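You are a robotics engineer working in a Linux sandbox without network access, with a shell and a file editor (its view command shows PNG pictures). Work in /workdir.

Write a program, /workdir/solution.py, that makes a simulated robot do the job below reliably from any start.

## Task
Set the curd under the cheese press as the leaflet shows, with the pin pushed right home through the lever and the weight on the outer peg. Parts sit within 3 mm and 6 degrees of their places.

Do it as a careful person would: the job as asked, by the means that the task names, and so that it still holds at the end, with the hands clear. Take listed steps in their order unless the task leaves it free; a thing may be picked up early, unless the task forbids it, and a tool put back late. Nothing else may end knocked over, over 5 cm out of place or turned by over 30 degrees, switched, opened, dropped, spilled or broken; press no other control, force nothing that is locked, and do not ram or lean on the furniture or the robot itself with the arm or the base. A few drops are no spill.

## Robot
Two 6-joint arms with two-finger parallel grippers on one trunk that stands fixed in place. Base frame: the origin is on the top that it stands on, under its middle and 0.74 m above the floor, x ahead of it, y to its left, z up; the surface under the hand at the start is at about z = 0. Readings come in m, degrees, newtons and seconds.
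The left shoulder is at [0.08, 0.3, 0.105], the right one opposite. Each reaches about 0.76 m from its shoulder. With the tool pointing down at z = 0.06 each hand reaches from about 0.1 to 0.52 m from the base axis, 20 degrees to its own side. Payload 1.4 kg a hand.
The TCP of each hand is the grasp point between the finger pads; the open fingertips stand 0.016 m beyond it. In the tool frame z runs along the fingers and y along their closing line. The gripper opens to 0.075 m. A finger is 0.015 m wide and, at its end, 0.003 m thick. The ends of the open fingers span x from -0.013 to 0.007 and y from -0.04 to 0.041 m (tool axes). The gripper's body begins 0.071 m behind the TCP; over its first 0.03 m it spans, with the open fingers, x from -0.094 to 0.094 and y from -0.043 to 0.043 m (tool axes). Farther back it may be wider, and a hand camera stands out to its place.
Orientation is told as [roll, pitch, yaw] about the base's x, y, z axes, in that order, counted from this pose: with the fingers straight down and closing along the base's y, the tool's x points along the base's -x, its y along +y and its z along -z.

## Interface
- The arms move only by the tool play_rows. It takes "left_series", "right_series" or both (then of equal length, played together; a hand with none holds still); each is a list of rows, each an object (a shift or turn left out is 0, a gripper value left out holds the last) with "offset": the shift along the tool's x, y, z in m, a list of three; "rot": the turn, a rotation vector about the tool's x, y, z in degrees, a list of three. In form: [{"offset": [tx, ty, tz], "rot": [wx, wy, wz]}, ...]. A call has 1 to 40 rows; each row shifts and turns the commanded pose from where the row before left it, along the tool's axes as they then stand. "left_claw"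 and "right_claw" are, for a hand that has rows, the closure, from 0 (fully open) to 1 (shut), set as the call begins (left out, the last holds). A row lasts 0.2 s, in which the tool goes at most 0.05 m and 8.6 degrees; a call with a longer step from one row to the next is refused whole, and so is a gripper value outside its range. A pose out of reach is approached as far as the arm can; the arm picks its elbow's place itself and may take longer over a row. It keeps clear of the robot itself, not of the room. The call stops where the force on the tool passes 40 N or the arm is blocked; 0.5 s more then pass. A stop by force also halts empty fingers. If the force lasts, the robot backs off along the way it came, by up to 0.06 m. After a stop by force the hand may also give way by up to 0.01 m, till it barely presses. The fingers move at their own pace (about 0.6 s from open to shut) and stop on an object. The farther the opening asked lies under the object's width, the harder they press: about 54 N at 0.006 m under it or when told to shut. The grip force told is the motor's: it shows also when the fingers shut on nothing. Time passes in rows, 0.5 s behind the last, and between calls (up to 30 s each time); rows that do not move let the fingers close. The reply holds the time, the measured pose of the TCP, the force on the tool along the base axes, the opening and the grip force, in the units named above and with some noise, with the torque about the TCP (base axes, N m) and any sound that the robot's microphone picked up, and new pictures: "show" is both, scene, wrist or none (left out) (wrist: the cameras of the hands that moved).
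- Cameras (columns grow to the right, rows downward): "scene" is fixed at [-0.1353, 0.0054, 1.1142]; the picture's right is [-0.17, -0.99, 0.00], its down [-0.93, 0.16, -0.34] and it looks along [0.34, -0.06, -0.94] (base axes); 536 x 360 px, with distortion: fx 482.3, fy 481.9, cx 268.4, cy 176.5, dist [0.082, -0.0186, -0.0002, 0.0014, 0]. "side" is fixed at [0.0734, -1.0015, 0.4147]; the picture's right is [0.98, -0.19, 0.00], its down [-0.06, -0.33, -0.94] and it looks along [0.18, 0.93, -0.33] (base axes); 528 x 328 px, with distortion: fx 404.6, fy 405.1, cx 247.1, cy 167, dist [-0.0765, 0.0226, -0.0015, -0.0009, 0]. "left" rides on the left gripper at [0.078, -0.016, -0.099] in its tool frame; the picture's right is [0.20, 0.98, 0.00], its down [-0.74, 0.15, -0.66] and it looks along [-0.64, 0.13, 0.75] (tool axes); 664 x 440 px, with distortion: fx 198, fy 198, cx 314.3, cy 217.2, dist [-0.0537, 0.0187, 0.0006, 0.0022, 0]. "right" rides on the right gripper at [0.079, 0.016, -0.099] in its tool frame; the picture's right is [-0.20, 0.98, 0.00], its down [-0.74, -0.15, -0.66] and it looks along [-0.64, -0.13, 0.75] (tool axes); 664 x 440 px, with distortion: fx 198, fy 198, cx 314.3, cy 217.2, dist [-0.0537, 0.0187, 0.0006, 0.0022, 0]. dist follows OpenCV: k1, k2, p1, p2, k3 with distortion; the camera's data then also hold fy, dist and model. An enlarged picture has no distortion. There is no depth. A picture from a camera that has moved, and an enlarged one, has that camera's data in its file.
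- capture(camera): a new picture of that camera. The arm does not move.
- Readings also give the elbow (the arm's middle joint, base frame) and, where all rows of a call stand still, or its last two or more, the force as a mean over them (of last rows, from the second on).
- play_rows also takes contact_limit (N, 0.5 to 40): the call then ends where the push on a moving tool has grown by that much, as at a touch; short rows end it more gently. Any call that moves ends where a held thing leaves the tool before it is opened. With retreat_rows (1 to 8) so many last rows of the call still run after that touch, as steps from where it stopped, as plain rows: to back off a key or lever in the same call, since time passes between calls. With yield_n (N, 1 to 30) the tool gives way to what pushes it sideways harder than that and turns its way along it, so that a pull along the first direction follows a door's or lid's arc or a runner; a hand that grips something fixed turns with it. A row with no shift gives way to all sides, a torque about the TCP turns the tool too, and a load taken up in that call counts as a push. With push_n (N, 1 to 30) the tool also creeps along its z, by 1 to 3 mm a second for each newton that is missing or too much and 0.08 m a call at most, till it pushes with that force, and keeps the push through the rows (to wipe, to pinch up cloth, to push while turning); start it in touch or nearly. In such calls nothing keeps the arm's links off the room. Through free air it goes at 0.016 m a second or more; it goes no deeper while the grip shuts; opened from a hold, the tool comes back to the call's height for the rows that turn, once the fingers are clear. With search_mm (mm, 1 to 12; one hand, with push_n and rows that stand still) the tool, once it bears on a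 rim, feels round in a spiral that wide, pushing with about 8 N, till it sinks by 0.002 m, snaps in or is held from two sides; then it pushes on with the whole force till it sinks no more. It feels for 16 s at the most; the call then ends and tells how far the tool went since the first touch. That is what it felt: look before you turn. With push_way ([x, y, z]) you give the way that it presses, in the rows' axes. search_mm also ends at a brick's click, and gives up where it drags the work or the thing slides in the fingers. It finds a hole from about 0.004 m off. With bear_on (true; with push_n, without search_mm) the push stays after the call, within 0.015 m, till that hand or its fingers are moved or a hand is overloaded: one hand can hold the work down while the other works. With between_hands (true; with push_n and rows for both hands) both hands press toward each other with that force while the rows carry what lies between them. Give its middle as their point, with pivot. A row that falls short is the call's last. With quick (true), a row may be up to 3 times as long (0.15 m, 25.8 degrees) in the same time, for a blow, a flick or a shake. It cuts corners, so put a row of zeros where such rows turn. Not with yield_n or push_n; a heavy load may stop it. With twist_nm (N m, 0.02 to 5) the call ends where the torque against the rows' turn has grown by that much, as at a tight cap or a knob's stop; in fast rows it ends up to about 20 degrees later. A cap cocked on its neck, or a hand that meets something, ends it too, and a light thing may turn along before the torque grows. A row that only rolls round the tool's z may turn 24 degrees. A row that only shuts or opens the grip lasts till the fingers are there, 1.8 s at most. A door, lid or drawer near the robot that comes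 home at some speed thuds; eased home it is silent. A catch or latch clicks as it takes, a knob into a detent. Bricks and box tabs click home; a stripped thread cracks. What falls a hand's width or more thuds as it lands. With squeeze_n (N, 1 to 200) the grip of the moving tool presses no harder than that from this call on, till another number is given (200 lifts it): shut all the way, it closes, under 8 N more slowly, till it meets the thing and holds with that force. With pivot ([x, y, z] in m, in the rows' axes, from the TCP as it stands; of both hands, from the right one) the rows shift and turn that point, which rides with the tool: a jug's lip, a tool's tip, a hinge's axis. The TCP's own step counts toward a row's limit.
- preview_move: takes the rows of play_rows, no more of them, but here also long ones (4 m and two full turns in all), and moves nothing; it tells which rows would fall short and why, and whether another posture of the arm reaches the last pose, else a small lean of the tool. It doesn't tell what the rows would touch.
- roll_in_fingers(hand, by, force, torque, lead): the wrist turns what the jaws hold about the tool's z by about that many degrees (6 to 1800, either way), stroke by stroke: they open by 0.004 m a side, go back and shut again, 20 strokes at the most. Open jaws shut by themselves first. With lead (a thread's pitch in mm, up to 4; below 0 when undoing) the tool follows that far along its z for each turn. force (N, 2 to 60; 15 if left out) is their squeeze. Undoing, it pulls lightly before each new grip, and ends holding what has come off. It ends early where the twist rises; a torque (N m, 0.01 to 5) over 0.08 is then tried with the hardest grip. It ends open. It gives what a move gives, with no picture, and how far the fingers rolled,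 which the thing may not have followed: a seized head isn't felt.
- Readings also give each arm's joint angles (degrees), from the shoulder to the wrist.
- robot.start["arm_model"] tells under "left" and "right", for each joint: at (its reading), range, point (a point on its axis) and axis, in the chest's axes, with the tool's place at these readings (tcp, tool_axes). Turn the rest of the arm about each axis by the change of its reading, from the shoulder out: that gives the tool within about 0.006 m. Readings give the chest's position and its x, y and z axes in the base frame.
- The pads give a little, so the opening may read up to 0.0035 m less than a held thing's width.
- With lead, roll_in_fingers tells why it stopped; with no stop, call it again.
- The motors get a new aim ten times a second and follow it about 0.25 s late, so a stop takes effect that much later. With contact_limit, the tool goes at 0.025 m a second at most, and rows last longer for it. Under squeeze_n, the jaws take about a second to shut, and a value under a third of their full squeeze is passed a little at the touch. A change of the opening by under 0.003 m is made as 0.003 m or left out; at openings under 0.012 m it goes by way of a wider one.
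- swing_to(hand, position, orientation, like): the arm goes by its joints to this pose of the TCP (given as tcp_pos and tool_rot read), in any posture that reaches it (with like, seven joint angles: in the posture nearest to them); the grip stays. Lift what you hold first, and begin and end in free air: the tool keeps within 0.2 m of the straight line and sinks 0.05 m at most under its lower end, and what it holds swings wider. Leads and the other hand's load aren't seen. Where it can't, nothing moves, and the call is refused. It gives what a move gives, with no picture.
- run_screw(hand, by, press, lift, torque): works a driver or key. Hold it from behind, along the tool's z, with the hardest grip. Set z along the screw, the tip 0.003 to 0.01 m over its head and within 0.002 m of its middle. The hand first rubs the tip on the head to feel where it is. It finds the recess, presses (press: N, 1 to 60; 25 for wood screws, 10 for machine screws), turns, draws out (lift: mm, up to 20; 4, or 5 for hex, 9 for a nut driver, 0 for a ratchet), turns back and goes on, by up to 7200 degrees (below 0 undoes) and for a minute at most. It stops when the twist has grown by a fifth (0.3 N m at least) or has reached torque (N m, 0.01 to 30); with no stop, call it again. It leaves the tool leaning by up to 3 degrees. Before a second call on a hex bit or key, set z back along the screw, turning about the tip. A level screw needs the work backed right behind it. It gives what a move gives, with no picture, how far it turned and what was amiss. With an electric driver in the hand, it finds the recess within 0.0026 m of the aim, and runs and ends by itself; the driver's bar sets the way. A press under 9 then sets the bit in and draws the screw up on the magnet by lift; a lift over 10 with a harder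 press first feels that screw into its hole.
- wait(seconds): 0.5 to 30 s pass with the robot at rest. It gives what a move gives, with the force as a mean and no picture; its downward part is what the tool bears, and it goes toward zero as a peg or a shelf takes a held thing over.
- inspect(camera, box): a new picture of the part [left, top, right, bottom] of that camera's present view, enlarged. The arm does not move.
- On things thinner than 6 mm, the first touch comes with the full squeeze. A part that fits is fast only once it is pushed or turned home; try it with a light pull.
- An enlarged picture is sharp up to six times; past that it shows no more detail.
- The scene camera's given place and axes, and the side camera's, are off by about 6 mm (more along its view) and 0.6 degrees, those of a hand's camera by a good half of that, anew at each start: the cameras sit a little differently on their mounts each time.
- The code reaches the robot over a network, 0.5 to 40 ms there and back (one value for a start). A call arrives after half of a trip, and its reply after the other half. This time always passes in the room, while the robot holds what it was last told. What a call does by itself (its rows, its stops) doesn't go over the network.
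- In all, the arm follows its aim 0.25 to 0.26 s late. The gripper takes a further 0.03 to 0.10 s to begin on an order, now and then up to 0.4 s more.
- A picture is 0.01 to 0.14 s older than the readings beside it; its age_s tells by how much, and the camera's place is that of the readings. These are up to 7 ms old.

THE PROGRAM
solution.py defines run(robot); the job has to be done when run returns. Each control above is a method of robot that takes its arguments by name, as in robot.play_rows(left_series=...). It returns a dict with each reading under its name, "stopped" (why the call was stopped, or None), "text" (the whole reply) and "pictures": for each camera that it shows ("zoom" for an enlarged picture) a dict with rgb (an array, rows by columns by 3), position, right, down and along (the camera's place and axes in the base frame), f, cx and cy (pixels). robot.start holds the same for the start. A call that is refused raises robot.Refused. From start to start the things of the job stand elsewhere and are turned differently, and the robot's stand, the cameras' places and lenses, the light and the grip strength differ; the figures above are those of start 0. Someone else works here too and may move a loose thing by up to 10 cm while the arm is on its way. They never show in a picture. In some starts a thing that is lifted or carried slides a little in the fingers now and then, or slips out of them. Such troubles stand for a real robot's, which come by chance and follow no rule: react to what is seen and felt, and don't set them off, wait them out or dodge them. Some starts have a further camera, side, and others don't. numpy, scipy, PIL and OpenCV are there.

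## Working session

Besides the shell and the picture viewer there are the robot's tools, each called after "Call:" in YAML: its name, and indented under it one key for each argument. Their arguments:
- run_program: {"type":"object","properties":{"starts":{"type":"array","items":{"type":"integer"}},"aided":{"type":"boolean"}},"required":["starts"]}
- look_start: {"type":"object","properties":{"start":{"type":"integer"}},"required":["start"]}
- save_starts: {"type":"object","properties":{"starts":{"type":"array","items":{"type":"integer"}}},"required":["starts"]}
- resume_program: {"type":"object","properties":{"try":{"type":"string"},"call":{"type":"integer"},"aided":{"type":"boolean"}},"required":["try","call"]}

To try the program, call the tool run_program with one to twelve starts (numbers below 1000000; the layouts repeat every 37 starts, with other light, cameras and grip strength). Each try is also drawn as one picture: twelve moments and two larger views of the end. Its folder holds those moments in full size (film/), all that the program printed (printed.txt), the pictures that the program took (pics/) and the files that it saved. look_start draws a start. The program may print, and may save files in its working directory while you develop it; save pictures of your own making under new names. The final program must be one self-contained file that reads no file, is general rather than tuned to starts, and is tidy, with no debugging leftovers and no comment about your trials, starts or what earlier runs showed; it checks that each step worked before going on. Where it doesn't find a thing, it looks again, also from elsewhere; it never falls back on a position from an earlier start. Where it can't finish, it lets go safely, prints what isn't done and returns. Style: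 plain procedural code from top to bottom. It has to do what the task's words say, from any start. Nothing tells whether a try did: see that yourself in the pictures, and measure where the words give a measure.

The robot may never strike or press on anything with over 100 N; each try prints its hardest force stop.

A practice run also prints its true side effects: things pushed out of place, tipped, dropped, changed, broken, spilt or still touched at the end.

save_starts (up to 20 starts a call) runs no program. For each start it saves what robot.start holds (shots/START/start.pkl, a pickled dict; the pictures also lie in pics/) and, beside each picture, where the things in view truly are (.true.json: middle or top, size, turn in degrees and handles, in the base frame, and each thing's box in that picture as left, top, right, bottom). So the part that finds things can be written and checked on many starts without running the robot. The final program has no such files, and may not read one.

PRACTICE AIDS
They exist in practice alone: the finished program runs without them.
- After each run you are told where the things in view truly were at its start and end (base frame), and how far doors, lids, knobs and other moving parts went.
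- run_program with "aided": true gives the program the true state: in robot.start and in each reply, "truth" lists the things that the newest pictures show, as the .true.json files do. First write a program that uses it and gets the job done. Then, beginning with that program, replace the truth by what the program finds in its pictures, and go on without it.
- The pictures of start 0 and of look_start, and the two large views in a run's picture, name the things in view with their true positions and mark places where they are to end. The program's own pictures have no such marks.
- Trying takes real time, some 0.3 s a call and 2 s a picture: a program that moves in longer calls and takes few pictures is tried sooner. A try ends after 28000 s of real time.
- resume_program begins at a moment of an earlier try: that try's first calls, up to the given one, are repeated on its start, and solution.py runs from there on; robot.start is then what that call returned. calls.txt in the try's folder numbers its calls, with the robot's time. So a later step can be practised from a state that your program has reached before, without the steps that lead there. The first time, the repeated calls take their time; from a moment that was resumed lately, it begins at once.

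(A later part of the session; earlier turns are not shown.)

```bash
cd /workdir; cat src/a_core.py src/b_shapes.py src/c_vision.py
```

```text
"""Assemble the lever cheese press: dish, mould, curd, follower, push rod, lever, pin, weight.

Things are found by fitting their shapes to the pictures. The press serves as the
gauge on which the cameras and the arms' joint errors are calibrated. Units are metres and radians.
"""
import cv2
import numpy as np
from scipy.optimize import least_squares
from scipy.sparse.csgraph import dijkstra
from scipy.spatial import ConvexHull
from scipy.spatial.transform import Rotation

MM = 0.001
DEG = np.pi / 180
X, Y, Z = np.eye(3)
HANDS = ("left", "right")


class Trouble(Exception):
    """A step did not work out."""


# ---------------------------------------------------------------- poses (4 x 4, stackable)

def unit(v):
    return v / np.maximum(np.linalg.norm(v, axis=-1, keepdims=True), 1e-12)


def pose(rot=np.eye(3), pos=(0, 0, 0)):
    rot, pos = np.asarray(rot, float), np.asarray(pos, float)
    out = np.zeros(np.broadcast_shapes(rot.shape[:-2], pos.shape[:-1]) + (4, 4))
    out[..., :3, :3], out[..., :3, 3], out[..., 3, 3] = rot, pos, 1
    return out


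def shift(pos):
    return pose(pos=pos)


def turn(axis, angle):
    """Turn about coordinate axis 0, 1 or 2."""
    rot = np.zeros(np.shape(angle) + (3, 3))
    i, j = (axis + 1) % 3, (axis + 2) % 3
    rot[..., axis, axis] = 1
    rot[..., i, i] = rot[..., j, j] = np.cos(angle)
    rot[..., j, i], rot[..., i, j] = np.sin(angle), -np.sin(angle)
    return pose(rot)


def twist(v):
    """Pose from a shift and a rotation vector."""
    v = np.asarray(v, float)
    return pose(Rotation.from_rotvec(v[..., 3:].reshape(-1, 3)).as_matrix().reshape(v.shape[:-1] + (3, 3)), v[..., :3])


def untwist(frame):
    rot = Rotation.from_matrix(frame[..., :3, :3].reshape(-1, 3, 3)).as_rotvec()
    return np.concatenate([frame[..., :3, 3], rot.reshape(frame.shape[:-2] + (3,))], -1)


def inverse(frame):
    rot = np.swapaxes(frame[..., :3, :3], -1, -2)
    return pose(rot, -(rot @ frame[..., :3, 3:])[..., 0])


def carry(frame, points):
    """Points (n x 3) taken through one pose or a stack of poses."""
    return np.asarray(points) @ np.swapaxes(frame[..., :3, :3], -1, -2) + frame[..., None, :3, 3]


def nudged(frame, v):
    """The pose shifted, and turned about its own origin, along the world's axes."""
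    step = twist(v)
    return pose(step[..., :3, :3] @ frame[..., :3, :3], step[..., :3, 3] + frame[..., :3, 3])


def gap_between(frame, goal):
    """The nudge that takes a pose to the goal."""
    return untwist(pose(goal[..., :3, :3] @ np.swapaxes(frame[..., :3, :3], -1, -2), goal[..., :3, 3] - frame[..., :3, 3]))


def grid(*axes):
    return np.stack(np.meshgrid(*axes, indexing="ij"), -1).reshape(-1, len(axes))


def span(half, step):
    return np.arange(-round(half / step), round(half / step) + 1) * step


def batches(count, size):
    return [slice(first, first + size) for first in range(0, count, size)]


def spread(along, about, rot=np.eye(3)):
    """Covariance of a nudge from deviations along and about the axes of rot."""
    full = np.kron(np.eye(2), rot)
    return full @ np.diag(np.r_[np.broadcast_to(along, 3), np.broadcast_to(about, 3)] ** 2) @ full.T


def spread_at(frame, source, covariance):
    """Covariance of a pose that hangs rigidly on another with this covariance."""
    lever = np.eye(6)
    lever[:3, 3:] = np.cross(frame[:3, 3] - source[:3, 3], np.eye(3))
    return lever @ covariance @ lever.T


# ---------------------------------------------------------------- arm kinematics
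# Joints: base yaw, shoulder, elbow, wrist pitch, wrist side (0 in the arm's plane), roll.

SHOULDER = {"left": np.array([0.06, 0.3, 0.105]), "right": np.array([0.06, -0.3, 0.105])}
LINKS = [((0, 0, 0), 2), ((0.02, 0, 0), 1), ((0, 0, 0.264), 1), ((-0.06, 0, 0.245), 1), ((0, 0, 0.074), 0), ((0, 0, 0), 2)]
TCP = np.array([0.044, 0, 0.1664])
LIMITS = {"left": np.radians([[-173, -88, 20, -88, -88, -118], [148, 118, 175, 88, 88, 118]]),
          "right": np.radians([[-148, -88, 20, -88, -88, -118], [173, 118, 175, 88, 88, 118]])}
DOWN = turn(1, np.pi)
MOUNT = {hand: shift((0.0790, -0.0163 * side, -0.0990)) @ turn(2, (90 - 11.71 * side) * DEG) @ turn(0, -41.04 * DEG)
         for hand, side in zip(HANDS, (1, -1))}


def link_frames(hand, q):
    """Frames of the six links and of the tool."""
    frames, frame = [], shift(SHOULDER[hand])
    for (offset, axis), angle in zip(LINKS, np.moveaxis(q, -1, 0)):
        frame = frame @ shift(offset) @ turn(axis, angle)
        frames.append(frame)
    return frames + [frame @ shift(TCP)]


def solve_joints(hand, tool):
    """Joint angles for tool poses; NaN where a pose is out of reach."""
    upper, fore, kink = 0.264, np.hypot(0.245, 0.06), np.arctan2(0.06, 0.245)
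    wrist = tool[..., :3, 3] - tool[..., :3, :3] @ TCP - SHOULDER[hand]
    yaw = np.arctan2(wrist[..., 1], wrist[..., 0])
    rot = turn(2, -yaw) @ tool
    side = -np.arcsin(np.clip(rot[..., 1, 2], -1, 1))
    pitch = np.arctan2(rot[..., 0, 2], rot[..., 2, 2]) % (2 * np.pi)
    rest = turn(0, -side) @ turn(1, -pitch) @ rot
    out = np.hypot(wrist[..., 0], wrist[..., 1]) - 0.02 - 0.074 * np.sin(pitch)
    up = wrist[..., 2] - 0.074 * np.cos(pitch)
    bend = (out ** 2 + up ** 2 - upper ** 2 - fore ** 2) / (2 * upper * fore)
    elbow = np.where(abs(bend) < 1, np.arccos(np.clip(bend, -1, 1)), np.nan)
    shoulder = np.arctan2(out, up) - np.arctan2(fore * np.sin(elbow), upper + fore * bend)
    return np.stack([yaw, shoulder, elbow + kink, pitch - shoulder - elbow - kink, side,
                     np.arctan2(rest[..., 1, 0], rest[..., 0, 0])], -1)


def read_tool(reply, hand):
    rot = Rotation.from_euler("xyz", reply[hand + "_tool_rot"], degrees=True).as_matrix()
    return pose(rot, reply[hand + "_tcp_pos"]) @ DOWN


# ---------------------------------------------------------------- shapes (given in mm)
# A solid is a block, a tube or a convex hull. An edge sample is a row of
# point, tangent, the two faces' normals, rounding radius, and side (for a cylinder's outline).

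def block(low, high, colour=None, at=np.eye(4)):
    low, high = np.array(low) * MM, np.array(high) * MM
    half = abs(high - low) / 2
    planes = np.c_[np.vstack([np.eye(3), -np.eye(3)]), -np.tile(half, 2)]
    return dict(at=at @ shift((low + high) / 2), half=half, planes=planes, size=np.linalg.norm(half), colour=colour)


def tube(outer, inner, bottom, top, colour=None, at=np.eye(4)):
    half = (top - bottom) / 2 * MM
    return dict(at=at @ shift(Z * (top + bottom) / 2 * MM), radii=(outer * MM, inner * MM), half=np.array([outer * MM, outer * MM, half]),
                size=np.hypot(outer * MM, half), colour=colour)


def hull(points):
    points = np.array(points) * MM
    middle = points.mean(0)
    planes = np.unique(ConvexHull(points - middle).equations.round(7), axis=0)
    return dict(at=shift(middle), planes=planes, size=np.linalg.norm(points - middle, axis=1).max(), colour=None)


def rod_between(start, end, radius):
    axis = unit(end - start)
    across = unit(np.cross(axis, Y + 0.01 * X))
    return tube(radius / MM, 0, 0, np.linalg.norm(end - start) / MM, at=pose(np.c_[across, np.cross(axis, across), axis], start))


def placed(solids, frame):
    return [dict(solid, at=frame @ solid["at"]) for solid in solids]


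def ray_depth(solid, origins, rays, inset=0.0):
    """Distance along each ray to the solid, shrunk by the inset; infinite for a miss."""
    rot = solid["at"][:3, :3]
    start, way = (origins - solid["at"][:3, 3]) @ rot, rays @ rot
    if "planes" in solid:
        height = start @ solid["planes"][:, :3].T + solid["planes"][:, 3] + inset
        rate = way @ solid["planes"][:, :3].T + 1e-12
        near = np.where(rate < 0, -height / rate, 0).max(-1).clip(0)
        far = np.where(rate > 0, -height / rate, np.inf).min(-1)
    else:
        outer, inner = solid["radii"]
        ends = [(side * (solid["half"][2] - inset) - start[..., 2]) / (way[..., 2] + 1e-12) for side in (-1, 1)]
        flat = (way[..., :2] ** 2).sum(-1) + 1e-12
        middle = -(start[..., :2] * way[..., :2]).sum(-1) / flat
        miss = (start[..., :2] ** 2).sum(-1) / flat - middle ** 2
        wall, bore = [np.sqrt((r ** 2 / flat - miss).clip(0)) for r in (outer - inset, inner + inset if inner else 0)]
        near = np.maximum(np.minimum(*ends), middle - wall).clip(0)
        near = np.where(abs(near - middle) < bore, middle + bore, near)
        far = np.minimum(np.maximum(*ends), middle + wall)
    return np.where(near < far, near, np.inf)


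def distance_to(solid, points):
    """Signed distance of points from a solid; for a hull, a lower bound of it."""
    local = (points - solid["at"][:3, 3]) @ solid["at"][:3, :3]
    if "half" not in solid:
        return (local @ solid["planes"][:, :3].T + solid["planes"][:, 3]).max(-1)
    if "radii" in solid:
        outer, inner = solid["radii"]
        radius = np.hypot(local[..., 0], local[..., 1])
        beyond = np.stack([np.maximum(radius - outer, inner - radius if inner else -1), abs(local[..., 2]) - solid["half"][2]], -1)
    else:
        beyond = abs(local) - solid["half"]
    return np.linalg.norm(beyond.clip(0), axis=-1) + beyond.max(-1).clip(None, 0)


def skin_points(solid):
    """Points on the outside of a block or a tube."""
    steps = [np.linspace(-half, half, 2 + int(half / (8 * MM))) for half in solid["half"]]
    if "radii" in solid:
        angle, height = grid(np.arange(0, 360, 22.5) * DEG, steps[2]).T
        points = np.c_[solid["radii"][0] * np.cos(angle), solid["radii"][0] * np.sin(angle), height]
    else:
        points = grid(*steps)
    return carry(solid["at"], points)


def edge(start, end, normal_a, normal_b, count, radius=0, side=0):
    start, end = np.array(start) * MM, np.array(end) * MM
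    points = start + (np.arange(count)[:, None] + 0.5) / count * (end - start)
    return np.c_[points, np.tile(np.r_[unit(end - start), normal_a, normal_b, radius * MM, side], (count, 1))]


def moved_edges(edges, frame):
    ways = edges[:, 3:12].reshape(-1, 3, 3) @ frame[:3, :3].T
    return np.c_[carry(frame, edges[:, :3]), ways.reshape(-1, 9), edges[:, 12:]]


def turned_edges(profile, count=48, at=np.eye(4), skip=(), soft=()):
    """Edges of a turned profile of (radius, height) corners, listed up the outside and in over the top.

    A soft corner shows only where it is the outline.
    """
    profile = np.array(profile, float)
    slope = unit(np.diff(profile, axis=0))
    normals = np.c_[slope[:, 1], np.zeros(len(slope)), -slope[:, 0]]
    spins = turn(2, np.arange(count) * 2 * np.pi / count)[:, :3, :3]
    rows = []
    for i, (radius, height) in enumerate(profile[:-1]):
        if i > 0 and i not in skip:
            parts = [spins @ v for v in ((radius * MM, 0, height * MM), Y, normals[i - 1], normals[i])]
            rows.append(np.hstack(parts + [np.tile([1e-6 * (i in soft), 0], (count, 1))]))
        top = profile[i + 1]
        if top[0] == radius and top[1] > height + 3:
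            samples = int(np.clip((top[1] - height) / 2, 3, 14))
            rows += [edge((0, 0, height), (0, 0, top[1]), 0 * X, 0 * X, samples, radius, side) for side in (1, -1)]
    return moved_edges(np.vstack(rows), at)


def block_edges(low, high, counts, radius=0):
    """Edges of a block, with so many samples on those along x, y and z."""
    rows, axes = [], np.eye(3)
    inner = np.array([low, high], float) + [[radius], [-radius]]
    for k, a, b in grid(range(3), range(2), range(2)):
        i, j = (k + 1) % 3, (k + 2) % 3
        corner = inner[a, i] * axes[i] + inner[b, j] * axes[j]
        if counts[k]:
            rows.append(edge(corner + inner[0, k] * axes[k], corner + inner[1, k] * axes[k],
                             (2 * a - 1) * axes[i], (2 * b - 1) * axes[j], counts[k], radius))
    return np.vstack(rows)


def body(edges, solids):
    skin = np.vstack([skin_points(solid) for solid in solids])
    middle = (skin.min(0) + skin.max(0)) / 2
    return dict(edges=np.vstack(edges), solids=solids, skin=skin, middle=middle, size=np.linalg.norm(skin - middle, axis=1).max())


def squeezed_curd(way, ratio):
    """The curd's shape, narrowed along a direction and bulging a little across it."""
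    shape, across = BODIES["curd"], np.cross(Z, way)
    edges, squash = shape["edges"].copy(), np.eye(3) + (ratio - 1) * (np.outer(way, way) - 0.18 * np.outer(across, across))
    edges[:, :3] = (edges[:, :3] - shape["middle"]) @ squash + shape["middle"]
    edges[:, 3:6] = unit(edges[:, 3:6] @ squash)
    edges[:, 12] *= 1 + (ratio - 1) * (1 - way[2] ** 2)
    return dict(shape, edges=edges, solids=[tube(24 * ratio, 0, 4, 44, "cream")])


def mouth_edges(radius, face, at):
    """The rims of a countersunk hole along y, on the faces at +-face."""
    return [turned_edges([(radius + 1, face), (radius, face), (radius - 1, face - 1)], 20, at @ turn(0, side * np.pi / 2))
            for side in (1, -1)]


def press_body():
    """Origin on the table under the ring's middle; x runs along the lever, away from the post."""
    edges = [block_edges((-125, -65, 0), (155, 65, 20), (40, 20, 0), 2),
             turned_edges([(56, 19), (56, 20), (56, 24), (50.7, 24), (50.7, 20), (50.7, 19)], 60)[:240],
             block_edges((-119, -19.5, 20), (-75, 19.5, 139), (0, 0, 24), 1.6),
             block_edges((-119, -19.5, 139), (-75, 19.5, 166), (0, 0, 6)),
             edge((-75, -7.5, 139), (-75, 7.5, 139), X, Z, 6),
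             edge((-117, -16, 168.3), (-117, 16, 168.3), Z, unit(Z - X), 8)]
    edges += mouth_edges(5.9, 19.5, shift(HINGE))
    solids = [block((-125, -65, 0), (155, 65, 20), "wood"), tube(56, 50.7, 20, 24),
              block((-119, -19.5, 20), (-75, 19.5, 139), "wood"), block((-119, -19.5, 139), (-105.5, 19.5, 167), "wood")]
    for side in (1, -1):
        solids.append(block((-105.5, 7.5 * side, 139), (-75, 19.5 * side, 167), "wood"))
        solids += [tube(8, 0, 20, 26, at=shift((x * MM, 52 * side * MM, 0))) for x in (-112, 142)]
        edges.append(edge((-75, 7.5 * side, 139), (-75, 7.5 * side, 166), X, -side * Y, 8))
        for y, out in ((19.5 * side, side), (7.5 * side, -side)):
            bevel = unit(Z + out * Y)
            edges.append(edge((-102, y - 2 * out, 168.3), (-78, y - 2 * out, 168.3), Z, bevel, 8))
            edges.append(edge((-102, y, 166.2), (-78, y, 166.2), out * Y, bevel, 8))
    return body(edges, solids)


def lever_body():
    """Origin in the middle of the pivot hole; x runs toward the pegs."""
    bar = block_edges((15, -7, -11), (230, 7, 11), (40, 4, 6), 1.5)
    edges = [block_edges((-15, -7, -11), (15, 7, 11), (8, 4, 6)), bar[bar[:, 0] > 18 * MM]] + mouth_edges(5.5, 7, np.eye(4))
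    solids = [block((-15, -7, -11), (15, 7, 11), "brass"), block((15, -6.7, -10.7), (229.7, 6.7, 10.7), "wood")]
    for x in PEGS:
        at = shift(x * X)
        edges.append(turned_edges([(0, 11), (15, 11), (15, 14), (4, 14), (4, 27), (2.3, 30), (0, 30)], 24, at, skip=(3, 4)))
        solids += [tube(15, 0, 11, 14, "brass", at), tube(4, 0, 14, 28, None, at)]
< truncated lines 331-358 >
...), (27, 0), (30.1, 0)])],
                  [tube(30.1, 27, 0, 68.5, "grey"), tube(30.1, 28.6, 68.5, 70)]),
    "curd": body([turned_edges([(0, 0), (22.9, 0), (25.2, 3.2), (25.2, 44.8), (22.9, 48), (0, 48)], soft=(2, 3))],
                 [tube(25.2, 0, 3.2, 44.8, "cream"), tube(22.9, 0, 0, 48, "cream")]),
    "follower": body([turned_edges([(0, 0), (24.5, 0), (26, 1.5), (26, 11), (25.2, 12.2), (12, 12.2), (12, 36),
                                    (8.1, 36), (6.6, 34.5), (6.6, 20)])],
                     [tube(26, 0, 1.5, 11, "wood"), tube(24.5, 0, 0, 12.2, "wood"), tube(12, 8.1, 12, 36, "wood"),
                      tube(8.5, 6.6, 12, 34.5)]),
    "rod": body([turned_edges([(0, 0), (4.1, 0), (6, 1), (6, 13.8), (9, 13.8), (9, 37.8), (12, 37.8), (12, 43), (11, 44), (0, 44)],
                              32, skip=(3, 5))],
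                [tube(6, 0, 1, 14, "grey"), tube(9, 0, 13.8, 38, "grey"), tube(12, 0, 37.8, 43, "grey"), tube(11, 0, 43, 44, "grey"),
                 tube(4.1, 0, 0, 1)]),
    "lever": lever_body(),
    "pin": body([turned_edges([(0, -20), (8.5, -20), (9.9, -18.7), (9.9, 0), (4, 0), (4, 43.3), (2.3, 47.3), (0, 47.3)],
                              24, skip=(4, 5), soft=(2,))],
                [tube(9.9, 0, -18.7, 0, "red"), tube(8.5, 0, -20, 0, "red"), tube(4, 0, 0, 43.3), tube(2.3, 0, 43, 47.3)]),
    "weight": body([turned_edges([(0, 0), (21, 0), (22.5, 1.3), (22.5, 43), (20.5, 45), (0, 45)])],
                   [tube(22.5, 0, 1.3, 43, "black"), tube(20.5, 0, 0, 45, "black")]),
    "slate": body([turned_edges([(0, 0), (44, 0), (44, 7), (0, 7)])], [tube(44, 0, 0, 7, "black")]),
    "lever rest": blocks_body([((-86, -25, 0), (-74, 25, 14)), ((74, -25, 0), (86, 25, 14)), ((-74, -9, 0), (74, 9, 6))], "white"),
    "pin rest": blocks_body([((-22, -35, 0), (22, 35, 5)), ((-11, 5, 5), (-6, 28, 27)), ((6, 5, 5), (11, 28, 27)),
                             ((-5, -20, 5), (5, -12, 13))], "white"),
    "rod rest": body([block_edges((-25, -25, 0), (25, 25, 5), (10, 10, 0)),
                      turned_edges([(0, 5), (14, 5), (14, 20), (6.5, 20), (6.5, 5)], 32)],
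                     [block((-25, -25, 0), (25, 25, 5), "white"), tube(14, 6.5, 5, 20, "white")]),
    "cheeses": body([block_edges((-120, -57, 0), (120, 57, 14), (20, 10, 0))]
                    + [turned_edges([(0, 14), (28, 14), (28, 54), (0, 54)], 32, shift(x * MM * X)) for x in (-75, 0, 75)],
                    [tube(28, 0, 14, 54, "orange", shift(x * MM * X)) for x in (0, -75, 75)] + [block((-120, -57, 0), (120, 57, 14))]),
    "leaflet": leaflet_body(),
}

# The mast with the robot's head and the arms' feet, in the base frame.
FEET = blocks_body([((25.5, y - 99.5, 0), (94.5, y + 99.5, 5)) for y in (300, -300)], "black")
MAST = [tube(55, 0, 0, 40), tube(42, 0, 40, 100), rod_between(0.05 * Z, np.array([-0.165, 0, 0.6]), 0.024),
        block((-178, -50, 600), (-86, 55, 665))]
TRUNK = MAST + FEET["solids"]
COLUMNS = {hand: tube(44, 0, 0, 140, at=shift(SHOULDER[hand] * (1, 1, 0))) for hand in HANDS}
# The robot keeps its hands out of the whole hull round an arm's foot and column.
BASES = [solid for hand in HANDS
         for solid in placed([hull(np.vstack([grid((-35, 35), (-100, 100), [0]), grid((-35, 35), (-45, 45), [120])]))],
                             shift(SHOULDER[hand] * (1, 1, 0)))]
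UPPER_ARM = tube(36, 0, -30, 300)

FINGER = [(16, -4, 2), (12, -8, 2.5), (0, -19, 4.5), (-15, -34, 7.5), (-31, -50, 14), (-40, -65, 18), (-51, -94, 23), (-62, -94, 23)]


def finger_section(z):
    """Rear edge and thickness of a finger at a height along the tool, in mm; its front edge is at x = 6.5."""
    table = np.array(FINGER[::-1], float)
    return np.interp(z, table[:, 0], table[:, 1]), np.interp(z, table[:, 0], table[:, 2])


def finger_hulls(side):
    return [hull([(x, side * y, z) for z, rear, thick in rows for x in (rear - 1, 7.5) for y in (-0.7, thick + 1)])
            for rows in ([(17, -4, 2)] + FINGER[1:4], FINGER[3:5], FINGER[4:])]


def finger_balls():
    """Balls (x, y, z, radius) that fill the finger on the +y side when the gripper is shut."""
    balls = []
    for z in (14.7, 11, 7, 2, -4, -11, -19, -28, -38, -50):
        rear, thick = finger_section(z)
        radius = thick / 2
        count = min(6, 2 + int((6.5 - rear) / max(2 * radius, 6)))
        balls += [(x, radius, z, radius) for x in np.linspace(rear + radius, 6.5 - radius, count)]
    return np.array(balls) * MM


FINGER_HULLS = {side: finger_hulls(side) for side in (1, -1)}
FINGER_BALLS = finger_balls()
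PADS = shift(9 * MM * Z)
PALM = [block((-94, -50, -86), (8, 50, -60)), tube(32, 0, -200, -86, at=shift((-0.044, 0, 0)))]
PALM_BALLS = np.array([(x, y, -73, 16) for x in (-82, -56, -30, -4) for y in (-48, -16, 16, 48)]
                      + [(-44, 0, z, 36) for z in (-105, -140, -175)] + [(x, 0, -113, 20) for x in (10, 45)]
                      + [(83, y, -104, 22) for y in (-16, 16)]) * MM
LINK_BALLS = {1: np.array([(0, 0, z, 44) for z in range(64, 280, 50)]) * MM,
              2: np.array([(-60, 0, z, 38) for z in range(10, 260, 47)]) * MM,
              3: np.array([(0, 0, 0, 42), (-45, 0, 10, 38), (-60, 0, 72, 40)]) * MM}


# ---------------------------------------------------------------- pictures
# A view is a pinhole picture with its camera's pose ("at") and the solids that may hide things in it.

def camera_pose(picture):
    return pose(Rotation.from_matrix(np.c_[picture["right"], picture["down"], picture["along"]]).as_matrix(), picture["position"])


def make_view(picture, at, hiders):
    rgb, focal = picture["rgb"], picture["f"]
    if picture.get("dist") is not None:
        lens = [np.array([[focal, 0, picture["cx"]], [0, fy, picture["cy"]], [0, 0, 1]]) for fy in (picture.get("fy", focal), focal)]
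        maps = cv2.initUndistortRectifyMap(lens[0], np.array(picture["dist"]), None, lens[1], rgb.shape[1::-1], cv2.CV_32FC1)
        rgb = cv2.remap(rgb, *maps, cv2.INTER_LINEAR, borderMode=cv2.BORDER_REPLICATE)
    return dict(rgb=rgb, log=np.log(rgb.astype(np.float32) + 12), f=focal, centre=np.array([picture["cx"], picture["cy"]]),
                covered=np.pad(np.ones(np.subtract(rgb.shape[:2], 6), np.uint8), 3), at=at, hiders=hiders, cache={})


def pixels(view, points):
    local = (points - view["at"][:3, 3]) @ view["at"][:3, :3]
    return view["f"] * local[..., :2] / np.maximum(local[..., 2:], 1e-3) + view["centre"]


def rays_through(view, pixel):
    flat = (pixel - view["centre"]) / view["f"]
    return unit(np.concatenate([flat, np.ones_like(flat[..., :1])], -1)) @ view["at"][:3, :3].T


def in_picture(view, pixel):
    return sample(view["covered"], pixel) > 0.5


def pixel_sizes(view, points):
    """The size of a pixel at each point, in a few steps."""
    depths = np.log2(np.maximum((points - view["at"][:3, 3]) @ view["at"][:3, 2], 0.02))
    return 2 ** (depths.mean() + np.round(depths - depths.mean())) / view["f"]


def sample(image, pixel):
    """Values of an image at any array of pixels."""
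    flat = pixel.reshape(-1, 2).clip(-1, 4000).astype(np.float32)
    rows = np.resize(flat, (len(flat) // 1000 + 1, 1000, 2))
    values = cv2.remap(image, rows, None, cv2.INTER_LINEAR, borderMode=cv2.BORDER_REPLICATE)
    return values.reshape((-1,) + image.shape[2:])[:len(flat)].reshape(pixel.shape[:-1] + image.shape[2:])


def in_sight(eye, points, solids, inset=0.3 * MM):
    """Which points no solid hides from the eye."""
    free = np.ones(len(points), bool)
    centres, sizes = np.reshape([solid["at"][:3, 3] for solid in solids], (-1, 3)) - eye, np.array([solid["size"] for solid in solids])
    for batch in batches(len(points), 5000):
        some = points[batch]
        rays, length = unit(eye - some), np.linalg.norm(eye - some, axis=-1)
        along = (-rays @ centres.T).clip(0, length[:, None])
        near = (centres ** 2).sum(1) + along * (along + 2 * rays @ centres.T) < (sizes - inset) ** 2
        for k in np.flatnonzero(near.any(0)):
            free[batch][near[:, k]] &= ray_depth(solids[k], some[near[:, k]], rays[near[:, k]], inset) > length[near[:, k]]
    return free


def outline(view, shape, frame, others):
    """The edge samples that a view should show: points, pixels, pixel normals and weights."""
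    eye = view["at"][:3, 3]
    edges = moved_edges(shape["edges"], frame)
    point, tangent, normal_a, normal_b = edges[:, 0:3], edges[:, 3:6], edges[:, 6:9], edges[:, 9:12]
    radius, side = edges[:, 12:13], edges[:, 13:14]
    sight = point - eye
    square = sight - tangent * (sight * tangent).sum(1, keepdims=True)
    across = unit(np.cross(tangent, square))
    across *= np.where(side != 0, side, np.sign((across * (normal_a + normal_b)).sum(1, keepdims=True) + 1e-9))
    near = np.minimum(radius / np.linalg.norm(square, axis=1, keepdims=True), 0.99)
    points = point + radius * (across * np.sqrt(1 - near ** 2) - near * unit(square))
    front_a, front_b = (sight * normal_a).sum(1) < 0, (sight * normal_b).sum(1) < 0
    rim = (side[:, 0] != 0) | (front_a != front_b)
    keep = (rim | (front_a & front_b & (radius[:, 0] == 0))) & in_picture(view, pixels(view, points))
    points, tangent, rim = points[keep], tangent[keep], rim[keep]
    probes = points + 0.2 * MM * across[keep] * rim[:, None] + MM * unit(eye - points)
    keep = in_sight(eye, probes, placed(shape["solids"], frame) + others + view["hiders"])
    points, tangent, rim = points[keep], tangent[keep], rim[keep]
    pixel = pixels(view, points)
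    way = unit(pixels(view, points + 0.1 * MM * tangent) - pixel)
    return points, pixel, way[:, ::-1] * (1, -1), np.where(rim, 1.0, 0.5)


def edge_field(view, blur):
    """Direction of the picture's edges (doubled angle), with their contrast levelled."""
    key = ("field", blur)
    if key not in view["cache"]:
        fine = max(0.8, blur / 4)
        light, xx, yy, xy = view["log"].mean(2), 0, 0, 0
        for k in range(4):
            image = cv2.GaussianBlur(2 * (view["log"][..., k] - light) if k < 3 else light, (0, 0), fine)
            dx, dy = [cv2.Sobel(image, cv2.CV_32F, *order, scale=fine / 4) for order in ((1, 0), (0, 1))]
            xx, yy, xy = xx + dx * dx, yy + dy * dy, xy + dx * dy
        field = np.dstack([xx - yy, 2 * xy]) / (xx + yy + 0.06 ** 2)[..., None]
        view["cache"][key] = cv2.GaussianBlur(field, (0, 0), blur) * (0.7 + 0.7 * blur / fine)
    return view["cache"][key]


def edge_match(view, pixel, normal, blur):
    field = sample(edge_field(view, float(np.round(np.clip(blur, 1, 12)))), pixel)
    value = field[..., 0] * (normal[:, 0] ** 2 - normal[:, 1] ** 2) + field[..., 1] * 2 * normal[:, 0] * normal[:, 1]
    return np.minimum(value, 1) * in_picture(view, pixel)


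def nearest_edges(view, pixel, normal, reach):
    """Offset to the best edge within reach along each normal, and how clear that edge is."""
    step = max(1, round(reach / 8))
    count = int(np.ceil(reach / step)) + 1
    if ("soft", step) not in view["cache"]:
        view["cache"]["soft", step] = cv2.GaussianBlur(view["log"], (0, 0), 0.7 * step)
    offsets = np.arange(-count - 1, count + 2)
    line = pixel[:, None] + step * offsets[:, None] * normal[:, None]
    beside = step * normal[:, None, ::-1] * (1, -1)
    profile = sum(sample(view["cache"]["soft", step], line + k * beside) for k in (-2, 0, 2)) / 3
    change = profile[:, 2:] - profile[:, :-2]
    light = change.mean(2)
    strength = np.sqrt(light ** 2 + 4 * ((change - light[..., None]) ** 2).sum(2))
    before, here, after = strength[:, :-2], strength[:, 1:-1], strength[:, 2:]
    offsets = offsets[2:-2]
    merit = ((here >= before) & (here > after)) * here / (here + 0.15) * np.exp(-0.5 * (offsets / (0.6 * count)) ** 2)
    best = np.arange(len(pixel)), merit.argmax(1)
    fraction = 0.5 * (before - after)[best] / np.minimum((before - 2 * here + after)[best], -1e-6)
    clear = (merit[best] > 0) * np.clip((here[best] - 0.025) / 0.1, 0, 1)
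    return (offsets[best[1]] + fraction.clip(-1, 1)) * step, clear


def fit_pose(shape, frame, view, others, prior, reaches):
    """Pull a shape onto the edges in a view, seeking them within ever shorter reaches (mm). The prior is a pose and its covariance.

    Gives the pose, what the edges alone tell of it (an information matrix), and the share of edges found.
    """
    stiff = np.linalg.inv(prior[1])
    for reach in np.array(reaches) * MM:
        points, pixel, normal, weight = outline(view, shape, frame, others)
        if len(points) < 8:
            return frame, np.zeros((6, 6)), 0
        sizes, (offset, clear) = pixel_sizes(view, points), np.zeros((2, len(points)))
        for size in np.unique(sizes):
            band = sizes == size
            offset[band], clear[band] = nearest_edges(view, pixel[band], normal[band], max(reach / size, 2))
        local, aim, noise = carry(inverse(frame), points), (pixel * normal).sum(1) + offset, np.maximum(0.6, reach / sizes / 2.5)
        for _ in range(3):
            points = carry(frame, local)
            error = (pixels(view, points) * normal).sum(1) - aim
            eye = (points - view["at"][:3, 3]) @ view["at"][:3, :3]
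            slope = view["f"] / eye[:, 2:] * np.c_[normal, -(normal * eye[:, :2]).sum(1) / eye[:, 2]] @ view["at"][:3, :3].T
            rows = np.c_[slope, np.cross(points - frame[:3, 3], slope)]
            trust = weight * clear / (1 + (error / noise) ** 2) ** 2 / noise ** 2 / 5
            told = rows.T @ (trust[:, None] * rows)
            frame = nudged(frame, -np.linalg.solve(told + stiff, rows.T @ (trust * error) + stiff @ gap_between(prior[0], frame)))
    found = (clear > 0.1) & (abs(error) < np.maximum(1, 0.35 * MM / sizes))
    return frame, told, weight @ found / max(weight.sum(), 20)


def plan_view(tiles, at, hiders):
    """Join a camera's enlarged pictures into one that looks straight down at the table, a millimetre a pixel."""
    eye, rows, columns = at[:3, 3], 900, 2000
    plan = pose(np.array([-Y, -X, -Z]).T, eye)
    picture = dict(f=eye[2] / MM, cx=columns / 2 - eye[1] / MM, cy=rows - 100 - eye[0] / MM)
    lens = np.array([[picture["f"], 0, picture["cx"]], [0, picture["f"], picture["cy"]], [0, 0, 1]])
    total, weight = np.zeros((rows, columns, 3), np.float32), np.full((rows, columns), 1e-6, np.float32)
    for tile in tiles:
        warp = lens @ plan[:3, :3].T @ at[:3, :3] @ np.linalg.inv([[tile["f"], 0, tile["cx"]], [0, tile["f"], tile["cy"]], [0, 0, 1]])
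        inside = cv2.distanceTransform(np.pad(np.ones(np.subtract(tile["rgb"].shape[:2], 4), np.uint8), 2), cv2.DIST_L1, 3)
        share = cv2.warpPerspective(inside, warp, (columns, rows))
        total += share[..., None] * cv2.warpPerspective(tile["rgb"], warp, (columns, rows), flags=cv2.INTER_CUBIC)
        weight += share
    total /= weight[..., None]
    picture["rgb"] = cv2.convertScaleAbs(total)
    return dict(make_view(picture, plan, hiders), covered=np.pad(weight[1:-1, 1:-1] > 3, 1).astype(np.uint8))
```

```bash
cd /workdir; cat src/d_arms.py src/e_motion.py
```

```text
# ---------------------------------------------------------------- the arms as they really stand
# An arm's errors are its joint offsets, its joints' give under gravity, its camera's mount and its foot.

MASSES = [(1, (0, 0, 0.132), 1.47), (2, (-0.054, 0, 0.122), 0.98), (3, (0, 0, 0.05), 0.46), (4, (0, 0, 0), 0.35), (5, (0, 0, 0.07), 0.7)]
USUAL_ERRORS = np.r_[np.zeros(6), np.array([0, 0.03, 0.03, 0.45, 0.45, 0.45]) * DEG, np.zeros(12)]
ERROR_SPREAD = np.r_[np.array([0.5, 0.5, 0.5, 3, 3, 3]) * DEG, np.array([0.01, 0.05, 0.05, 0.25, 0.25, 0.25]) * DEG,
                     np.array([3, 3, 6]) * MM, [0.3 * DEG] * 3, np.array([10, 10, 4]) * MM, [0.1 * DEG] * 3]
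OPEN = 75 * MM


def gravity_torques(hand, q, load):
    frames, torques = link_frames(hand, q), np.zeros(np.shape(q))
    for link, point, mass in MASSES + [(6, (0, 0, 0), load)]:
        where = frames[link][..., :3, :3] @ point + frames[link][..., :3, 3]
        for j, (_, axis) in enumerate(LINKS[:link + 1]):
            lever, way = where - frames[j][..., :3, 3], frames[j][..., :3, axis]
            torques[..., j] += 9.81 * mass * (lever[..., 0] * way[..., 1] - lever[..., 1] * way[..., 0])
    return torques


def joint_errors(arm, q):
    return arm["errors"][:6] + arm["errors"][6:12] * gravity_torques(arm["hand"], q, arm["load"])


def foot_pose(arm):
    return shift(SHOULDER[arm["hand"]]) @ twist(arm["errors"][18:]) @ shift(-SHOULDER[arm["hand"]])


def true_frames(arm, q):
    """Where the links and the tool are when the joints read q."""
    foot = foot_pose(arm)
    return [foot @ frame for frame in link_frames(arm["hand"], q + joint_errors(arm, q))]


def camera_mount(arm):
    return MOUNT[arm["hand"]] @ twist(arm["errors"][12:18])


def tool_pose(arm):
    return true_frames(arm, arm["q"])[-1]


def joints_for(arm, tool):
    """The joint readings at which the tool really has these poses."""
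    true = solve_joints(arm["hand"], inverse(foot_pose(arm)) @ tool)
    return true - joint_errors(arm, true - joint_errors(arm, true))


def posture_for(arm, tool):
    """Like joints_for; but where a joint would pass its limit, the tool leans a little, with the pads in their place."""
    low, high = LIMITS[arm["hand"]]
    q = joints_for(arm, tool)
    for _ in range(4):
        leaning = true_frames(arm, q.clip(low, high))[-1][..., :3, :3]
        q = joints_for(arm, pose(leaning, (tool @ PADS)[..., :3, 3]) @ inverse(PADS))
    return q.clip(low, high)


def joint_room(arm, q):
    """How far a posture is from the joints' limits and from having the wrist over the base axis; negative out of reach."""
    low, high = LIMITS[arm["hand"]]
    slopes = np.cumsum(q[..., 1:4], -1)
    out = 0.02 + np.sin(slopes) @ (0.264, 0.245, 0.074) - 0.06 * np.cos(slopes[..., 1])
    return np.nan_to_num(np.minimum(np.minimum(q - low, high - q).min(-1), 4 * (out - 0.07)), nan=-1)


def gripper_solids(gap):
    return PALM + [solid for side in (1, -1) for solid in placed(FINGER_HULLS[side], shift(side * gap / 2 * Y))]


def finger_pair(gap):
    finger = FINGER_BALLS + np.multiply.outer(gap, (0, 0.5, 0, 0))[..., None, :]
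    return np.concatenate([finger, finger * (1, -1, 1, 1)], -2)


def gripper_balls(gap):
    return np.vstack([PALM_BALLS, finger_pair(gap)])


def arm_solids(arm):
    frames = true_frames(arm, arm["q"])
    solids = [COLUMNS[arm["hand"]]] + placed(gripper_solids(arm["gap"]), frames[-1])
    for link, balls in LINK_BALLS.items():
        ends = carry(frames[link], balls[[0, -1], :3])
        way = unit(ends[1] - ends[0]) * 0.03
        solids.append(rod_between(ends[0] - way, ends[1] + way, balls[:, 3].max()))
    return solids


def middle_of(name, frame):
    return carry(frame, [BODIES[name]["middle"]])[..., 0, :]


def thing_solids(cell, but=()):
    return [solid for name, frame in cell["things"].items() if name not in but for solid in placed(BODIES[name]["solids"], frame)]


def obstacles(cell, arm, but=()):
    """All that the arm must keep clear of."""
    others = [solid for other in cell["arms"].values() if other is not arm for solid in arm_solids(other)]
    return TRUNK + cell["walls"] + others + thing_solids(cell, but)


def ball_clearance(frames, balls, solids, horizon=0.06):
    """Least distance of the balls, in each of the frames, from the table and the solids, up to the horizon."""
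    centres = carry(frames, balls[..., :3])
    radii = np.broadcast_to(balls[..., 3], centres.shape[:-1])
    least = np.minimum(centres[..., 2] - radii, horizon).min(-1)
    middle = centres.mean(-2)
    reach = (np.linalg.norm(centres - middle[..., None, :], axis=-1) + radii).max(-1)
    for solid in solids:
        near = distance_to(solid, middle) - reach < least
        if near.any():
            least[near] = np.minimum(least[near], (distance_to(solid, centres[near]) - radii[near]).min(-1))
    return least


def link_clearance(frames, solids):
    return np.min([ball_clearance(frames[link], balls, solids) for link, balls in LINK_BALLS.items()], axis=0)


def own_clearance(frames, balls):
    """Clearance of balls that ride with the tool from the arm's own upper arm and from the arms' bases."""
    upper = distance_to(UPPER_ARM, carry(inverse(frames[1]) @ frames[-1], balls[..., :3]))
    bases = [distance_to(base, carry(frames[-1], balls[..., :3])) for base in BASES]
    return (np.min(bases + [upper], axis=0) - balls[..., 3]).min(-1)


def load_balls(name, grip):
    """The skin of a part in the tool's frame, as balls without size."""
    return np.pad(carry(grip, BODIES[name]["skin"]), ((0, 0), (0, 1)))


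def clearance(arm, q, solids):
    """Clearance of the arm, with what it holds, in each of the postures."""
    frames = true_frames(arm, q)
    balls = gripper_balls(arm["gap"])
    if arm["held"]:
        balls = np.vstack([balls, load_balls(arm["held"], arm["grip"])])
    return np.min([link_clearance(frames, solids), own_clearance(frames, balls), ball_clearance(frames[-1], balls, solids)], axis=0)


# ---------------------------------------------------------------- moving

JOINT_REACH = np.array([0.35, 0.45, 0.4, 0.27, 0.2, 0.15])
JOINT_SIGNS = {hand: np.array([sign, 1, 1, 1, sign, sign]) for hand, sign in zip(HANDS, (-1, 1))}
READY = np.radians([0, -20, 90, 60, 0, 0])
# The way from ready to leaning back out of the scene camera's view; its rows straddle the base axis.
LEANING_BACK = np.linspace(READY, np.radians([0, -65, 52, 70, 0, 0]), 13)


def note_readings(cell, reply):
    for hand, arm in cell["arms"].items():
        if hand + "_tcp_pos" in reply:
            arm.update(read=read_tool(reply, hand), gap=reply[hand + "_finger_gap"], force=np.array(reply[hand + "_contact_force"]))
            rough = np.radians(np.delete(reply[hand + "_joint angles"], 2) - (0, 0, 0, 0, 90, 0)) * JOINT_SIGNS[hand]
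            exact = solve_joints(hand, arm["read"])
            arm["q"] = exact if abs(exact - rough).max() < DEG else rough


def rows_through(arm, tools):
    tools = np.concatenate([[arm["read"]], tools])
    return [dict(offset=step[:3].tolist(), rot=np.degrees(step[3:]).tolist()) for step in untwist(inverse(tools[:-1]) @ tools[1:])]


def play(cell, arm, tools, **options):
    """Take the tool through poses, given as the arm reads them. Tells why it stopped, if it did."""
    rows = rows_through(arm, tools)
    for batch in batches(len(rows), 40):
        reply = cell["robot"].play_rows(**{arm["hand"] + "_series": rows[batch]}, **options)
        note_readings(cell, reply)
        if reply["stopped"]:
            return reply["stopped"]
    return None


def robot_agrees(cell, arm, tool):
    """Ask the robot whether it would take the tool to this pose, or would keep it off its own body."""
    q = np.linspace(arm["q"], posture_for(arm, tool), 21)[1:]
    text = cell["robot"].preview_move(**{arm["hand"] + "_series": rows_through(arm, link_frames(arm["hand"], q)[-1])})["text"]
    return "no clear posture" not in text or f"{len(q)} (" not in text


def play_joints(cell, arm, corners, pace=0.04, **options):
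    """Go along straight lines in joint space, at most the pace in a row, easing in and out."""
    corners = np.vstack([arm["q"], corners])
    fine = np.vstack([np.linspace(a, b, 40)[1:] for a, b in zip(corners, corners[1:])])
    fine = np.vstack([arm["q"], fine])
    tools = link_frames(arm["hand"], fine)[-1]
    steps = untwist(inverse(tools[:-1]) @ tools[1:])
    effort = np.maximum(np.linalg.norm(steps[:, :3], axis=1) / pace, np.linalg.norm(steps[:, 3:], axis=1) / min(7.5 * DEG, 4 * pace))
    effort = np.r_[0, np.cumsum(effort + 1e-9)]
    beats = np.arange(int(effort[-1]) + 3)
    speeds = np.minimum(np.minimum(beats + 1, beats[::-1] + 1) / 3, 1)
    marks = np.cumsum(speeds) / speeds.sum() * effort[-1]
    rows = np.stack([np.interp(marks, effort, joint) for joint in fine.T], -1)
    return play(cell, arm, link_frames(arm["hand"], rows)[-1], **options)


def expect_free(cell, stopped):
    if stopped:
        cell["upset"] = True
        raise Trouble(stopped)


def lean_over(cell, arm, postures):
    """Go on from the nearest of these postures to the last. Tells if the arm got there."""
    for _ in range(5):
        nearest = abs(postures - arm["q"])[:, 1:4].sum(1).argmin()
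        if nearest == len(postures) - 1:
            return True
        play(cell, arm, link_frames(arm["hand"], postures[nearest:])[-1])
    return False


def joint_distance(a, b):
    return np.linalg.norm((a - b) * JOINT_REACH, axis=-1)


def lift_toward_ready(q, share):
    return q + share * (READY - q) * (0, 1, 1, 1, 1, 0)


def shortest_free_way(nodes, free):
    """The corners of the shortest free way from the first posture to the second, through any of the others, or None."""
    lengths, checked = joint_distance(nodes[:, None], nodes) + 0.02, set()
    for _ in range(400):
        before = dijkstra(lengths, indices=1, return_predecessors=True)[1]
        if before[0] < 0:
            break
        route = [0]
        while route[-1] != 1:
            route.append(before[route[-1]])
        for a, b in zip(route, route[1:]):
            if (a, b) not in checked and not free(np.linspace(nodes[a], nodes[b], 2 + int(lengths[a, b] / 0.012))).all():
                lengths[a, b] = lengths[b, a] = 0
                break
            checked.add((a, b))
        else:
            return nodes[route[1:]]
    return None


def find_path(cell, arm, goal):
    """Corners of a short way through joint space that keeps clear of everything."""
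    solids, ends = obstacles(cell, arm), np.array([arm["q"], goal])
    margin = 18 * MM if arm["calibrated"] else 45 * MM
    at_ends = clearance(arm, ends, solids)

    def free(q):
        need = np.minimum(at_ends - 3 * MM + recovery * joint_distance(q[:, None], ends), margin).min(1)
        return (clearance(arm, q, solids) > need) & (joint_room(arm, q) > min(2 * DEG, joint_room(arm, ends).min() - DEG))

    between = [ends[0] + share * (ends[1] - ends[0]) for share in (0, 0.25, 0.5, 0.75, 1)]
    raised = [joints_for(arm, shift(rise * Z) @ true_frames(arm, q)[-1]) for q in between for rise in (0.03, 0.06, 0.1, 0.15)]
    folded = np.array([lift_toward_ready(q, share) for q in between for share in (0.15, 0.3, 0.5, 0.75, 1)])
    for recovery, scatter in ((0.2, 20 * DEG), (0.1, 30 * DEG), (0.04, 12 * DEG), (0.04, 40 * DEG)):
        nodes = np.vstack([raised, folded, np.repeat(folded, 4, 0) + cell["dice"].normal(0, scatter, (4 * len(folded), 6))])
        nodes = nodes[joint_room(arm, nodes) > 3 * DEG]
        corners = shortest_free_way(np.vstack([ends, nodes[free(nodes)]]), free)
        if corners is not None:
            return corners
    raise Trouble(f"the {arm['hand']} arm has no free way")


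def stand_up(cell, arm):
    if arm["q"][1] < -35 * DEG and joint_room(arm, arm["q"]) < -0.2:
        lean_over(cell, arm, LEANING_BACK[::-1])


def travel(cell, arm, goal):
    """Go through free air to a posture."""
    stand_up(cell, arm)
    for _ in range(3):
        expect_free(cell, play_joints(cell, arm, find_path(cell, arm, goal), 0.025 if arm["held"] else 0.04))
        if joint_distance(arm["q"], goal) < 0.03:
            return
    raise Trouble(f"the {arm['hand']} arm does not get where it should")


def parked(arm):
    return joint_distance(arm["q"], LEANING_BACK[-1]) < 0.05


def park(cell, arm):
    for _ in range(0 if parked(arm) else 3):
        travel(cell, arm, READY)
        if lean_over(cell, arm, LEANING_BACK):
            return


def make_way(cell, arm):
    for other in cell["arms"].values():
        if other is not arm:
            park(cell, other)


def glide(cell, arm, tool, pace=0.012, **options):
    """Move the tool along a straight line, as far as the arm reaches. Tells why it stopped, if it did."""
    start = tool_pose(arm)
    gap = gap_between(start, tool)
    count = int(max(np.linalg.norm(gap[:3]) / pace, np.linalg.norm(gap[3:]) / (4 * DEG))) + 1
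    tools = nudged(start, np.linspace(0, 1, count + 1)[1:, None] * gap)
    tools = tools[np.logical_and.accumulate(joint_room(arm, joints_for(arm, tools)) > -7 * DEG)]
    return play(cell, arm, link_frames(arm["hand"], posture_for(arm, tools))[-1], **options) if len(tools) else None


def miss(frame, goal):
    """How far a pose is from its goal, counting a degree as a millimetre."""
    angle = np.arccos((((frame[..., :3, :3] * goal[..., :3, :3]).sum((-1, -2)) - 1) / 2).clip(-1, 1))
    return np.hypot(np.linalg.norm(frame[..., :3, 3] - goal[..., :3, 3], axis=-1), angle * MM / DEG)


def settle(cell, arm, tool, tolerance):
    """Bring the tool to a pose through free air, correcting for what the soft joints leave over."""
    attainable = true_frames(arm, posture_for(arm, tool))[-1]
    if not miss(attainable, tool) < 10 * MM:
        raise Trouble(f"the {arm['hand']} arm does not reach there")
    tool = attainable
    for _ in range(5):
        if miss(tool_pose(arm), tool) < tolerance:
            break
        expect_free(cell, glide(cell, arm, tool))
    say("settle", np.round(gap_between(tool_pose(arm), tool) * UNITS, 2), _)  #dbg
    if miss(tool_pose(arm), tool) > 5 * MM:
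        raise Trouble(f"the {arm['hand']} arm does not get where it should")


def feel_to(cell, arm, tool, limit, pace=0.004):
    """Move in a straight line until the pose is reached or something is in the way. Gives the distance left."""
    left = np.inf
    for _ in range(3):
        glide(cell, arm, tool, pace, contact_limit=limit)
        before, left = left, np.linalg.norm(gap_between(tool_pose(arm), tool)[:3])
        say("feel", np.round(gap_between(tool_pose(arm), tool) * UNITS, 1), arm["force"])  #dbg
        if left < 2 * MM or left > before - 1.5 * MM:
            break
    return left


def set_fingers(cell, arm, gap, squeeze=30):
    if gap == 0 or abs(gap - arm["gap"]) > 3 * MM:
        closure = {arm["hand"] + "_claw": float(np.clip(1 - gap / OPEN, 0, 1))}
        play(cell, arm, np.array([arm["read"]] * (2 if gap else 4)), squeeze_n=squeeze, **closure)


def withdraw(cell, arm):
    glide(cell, arm, tool_pose(arm) @ shift(-0.045 * Z), 0.008)
```

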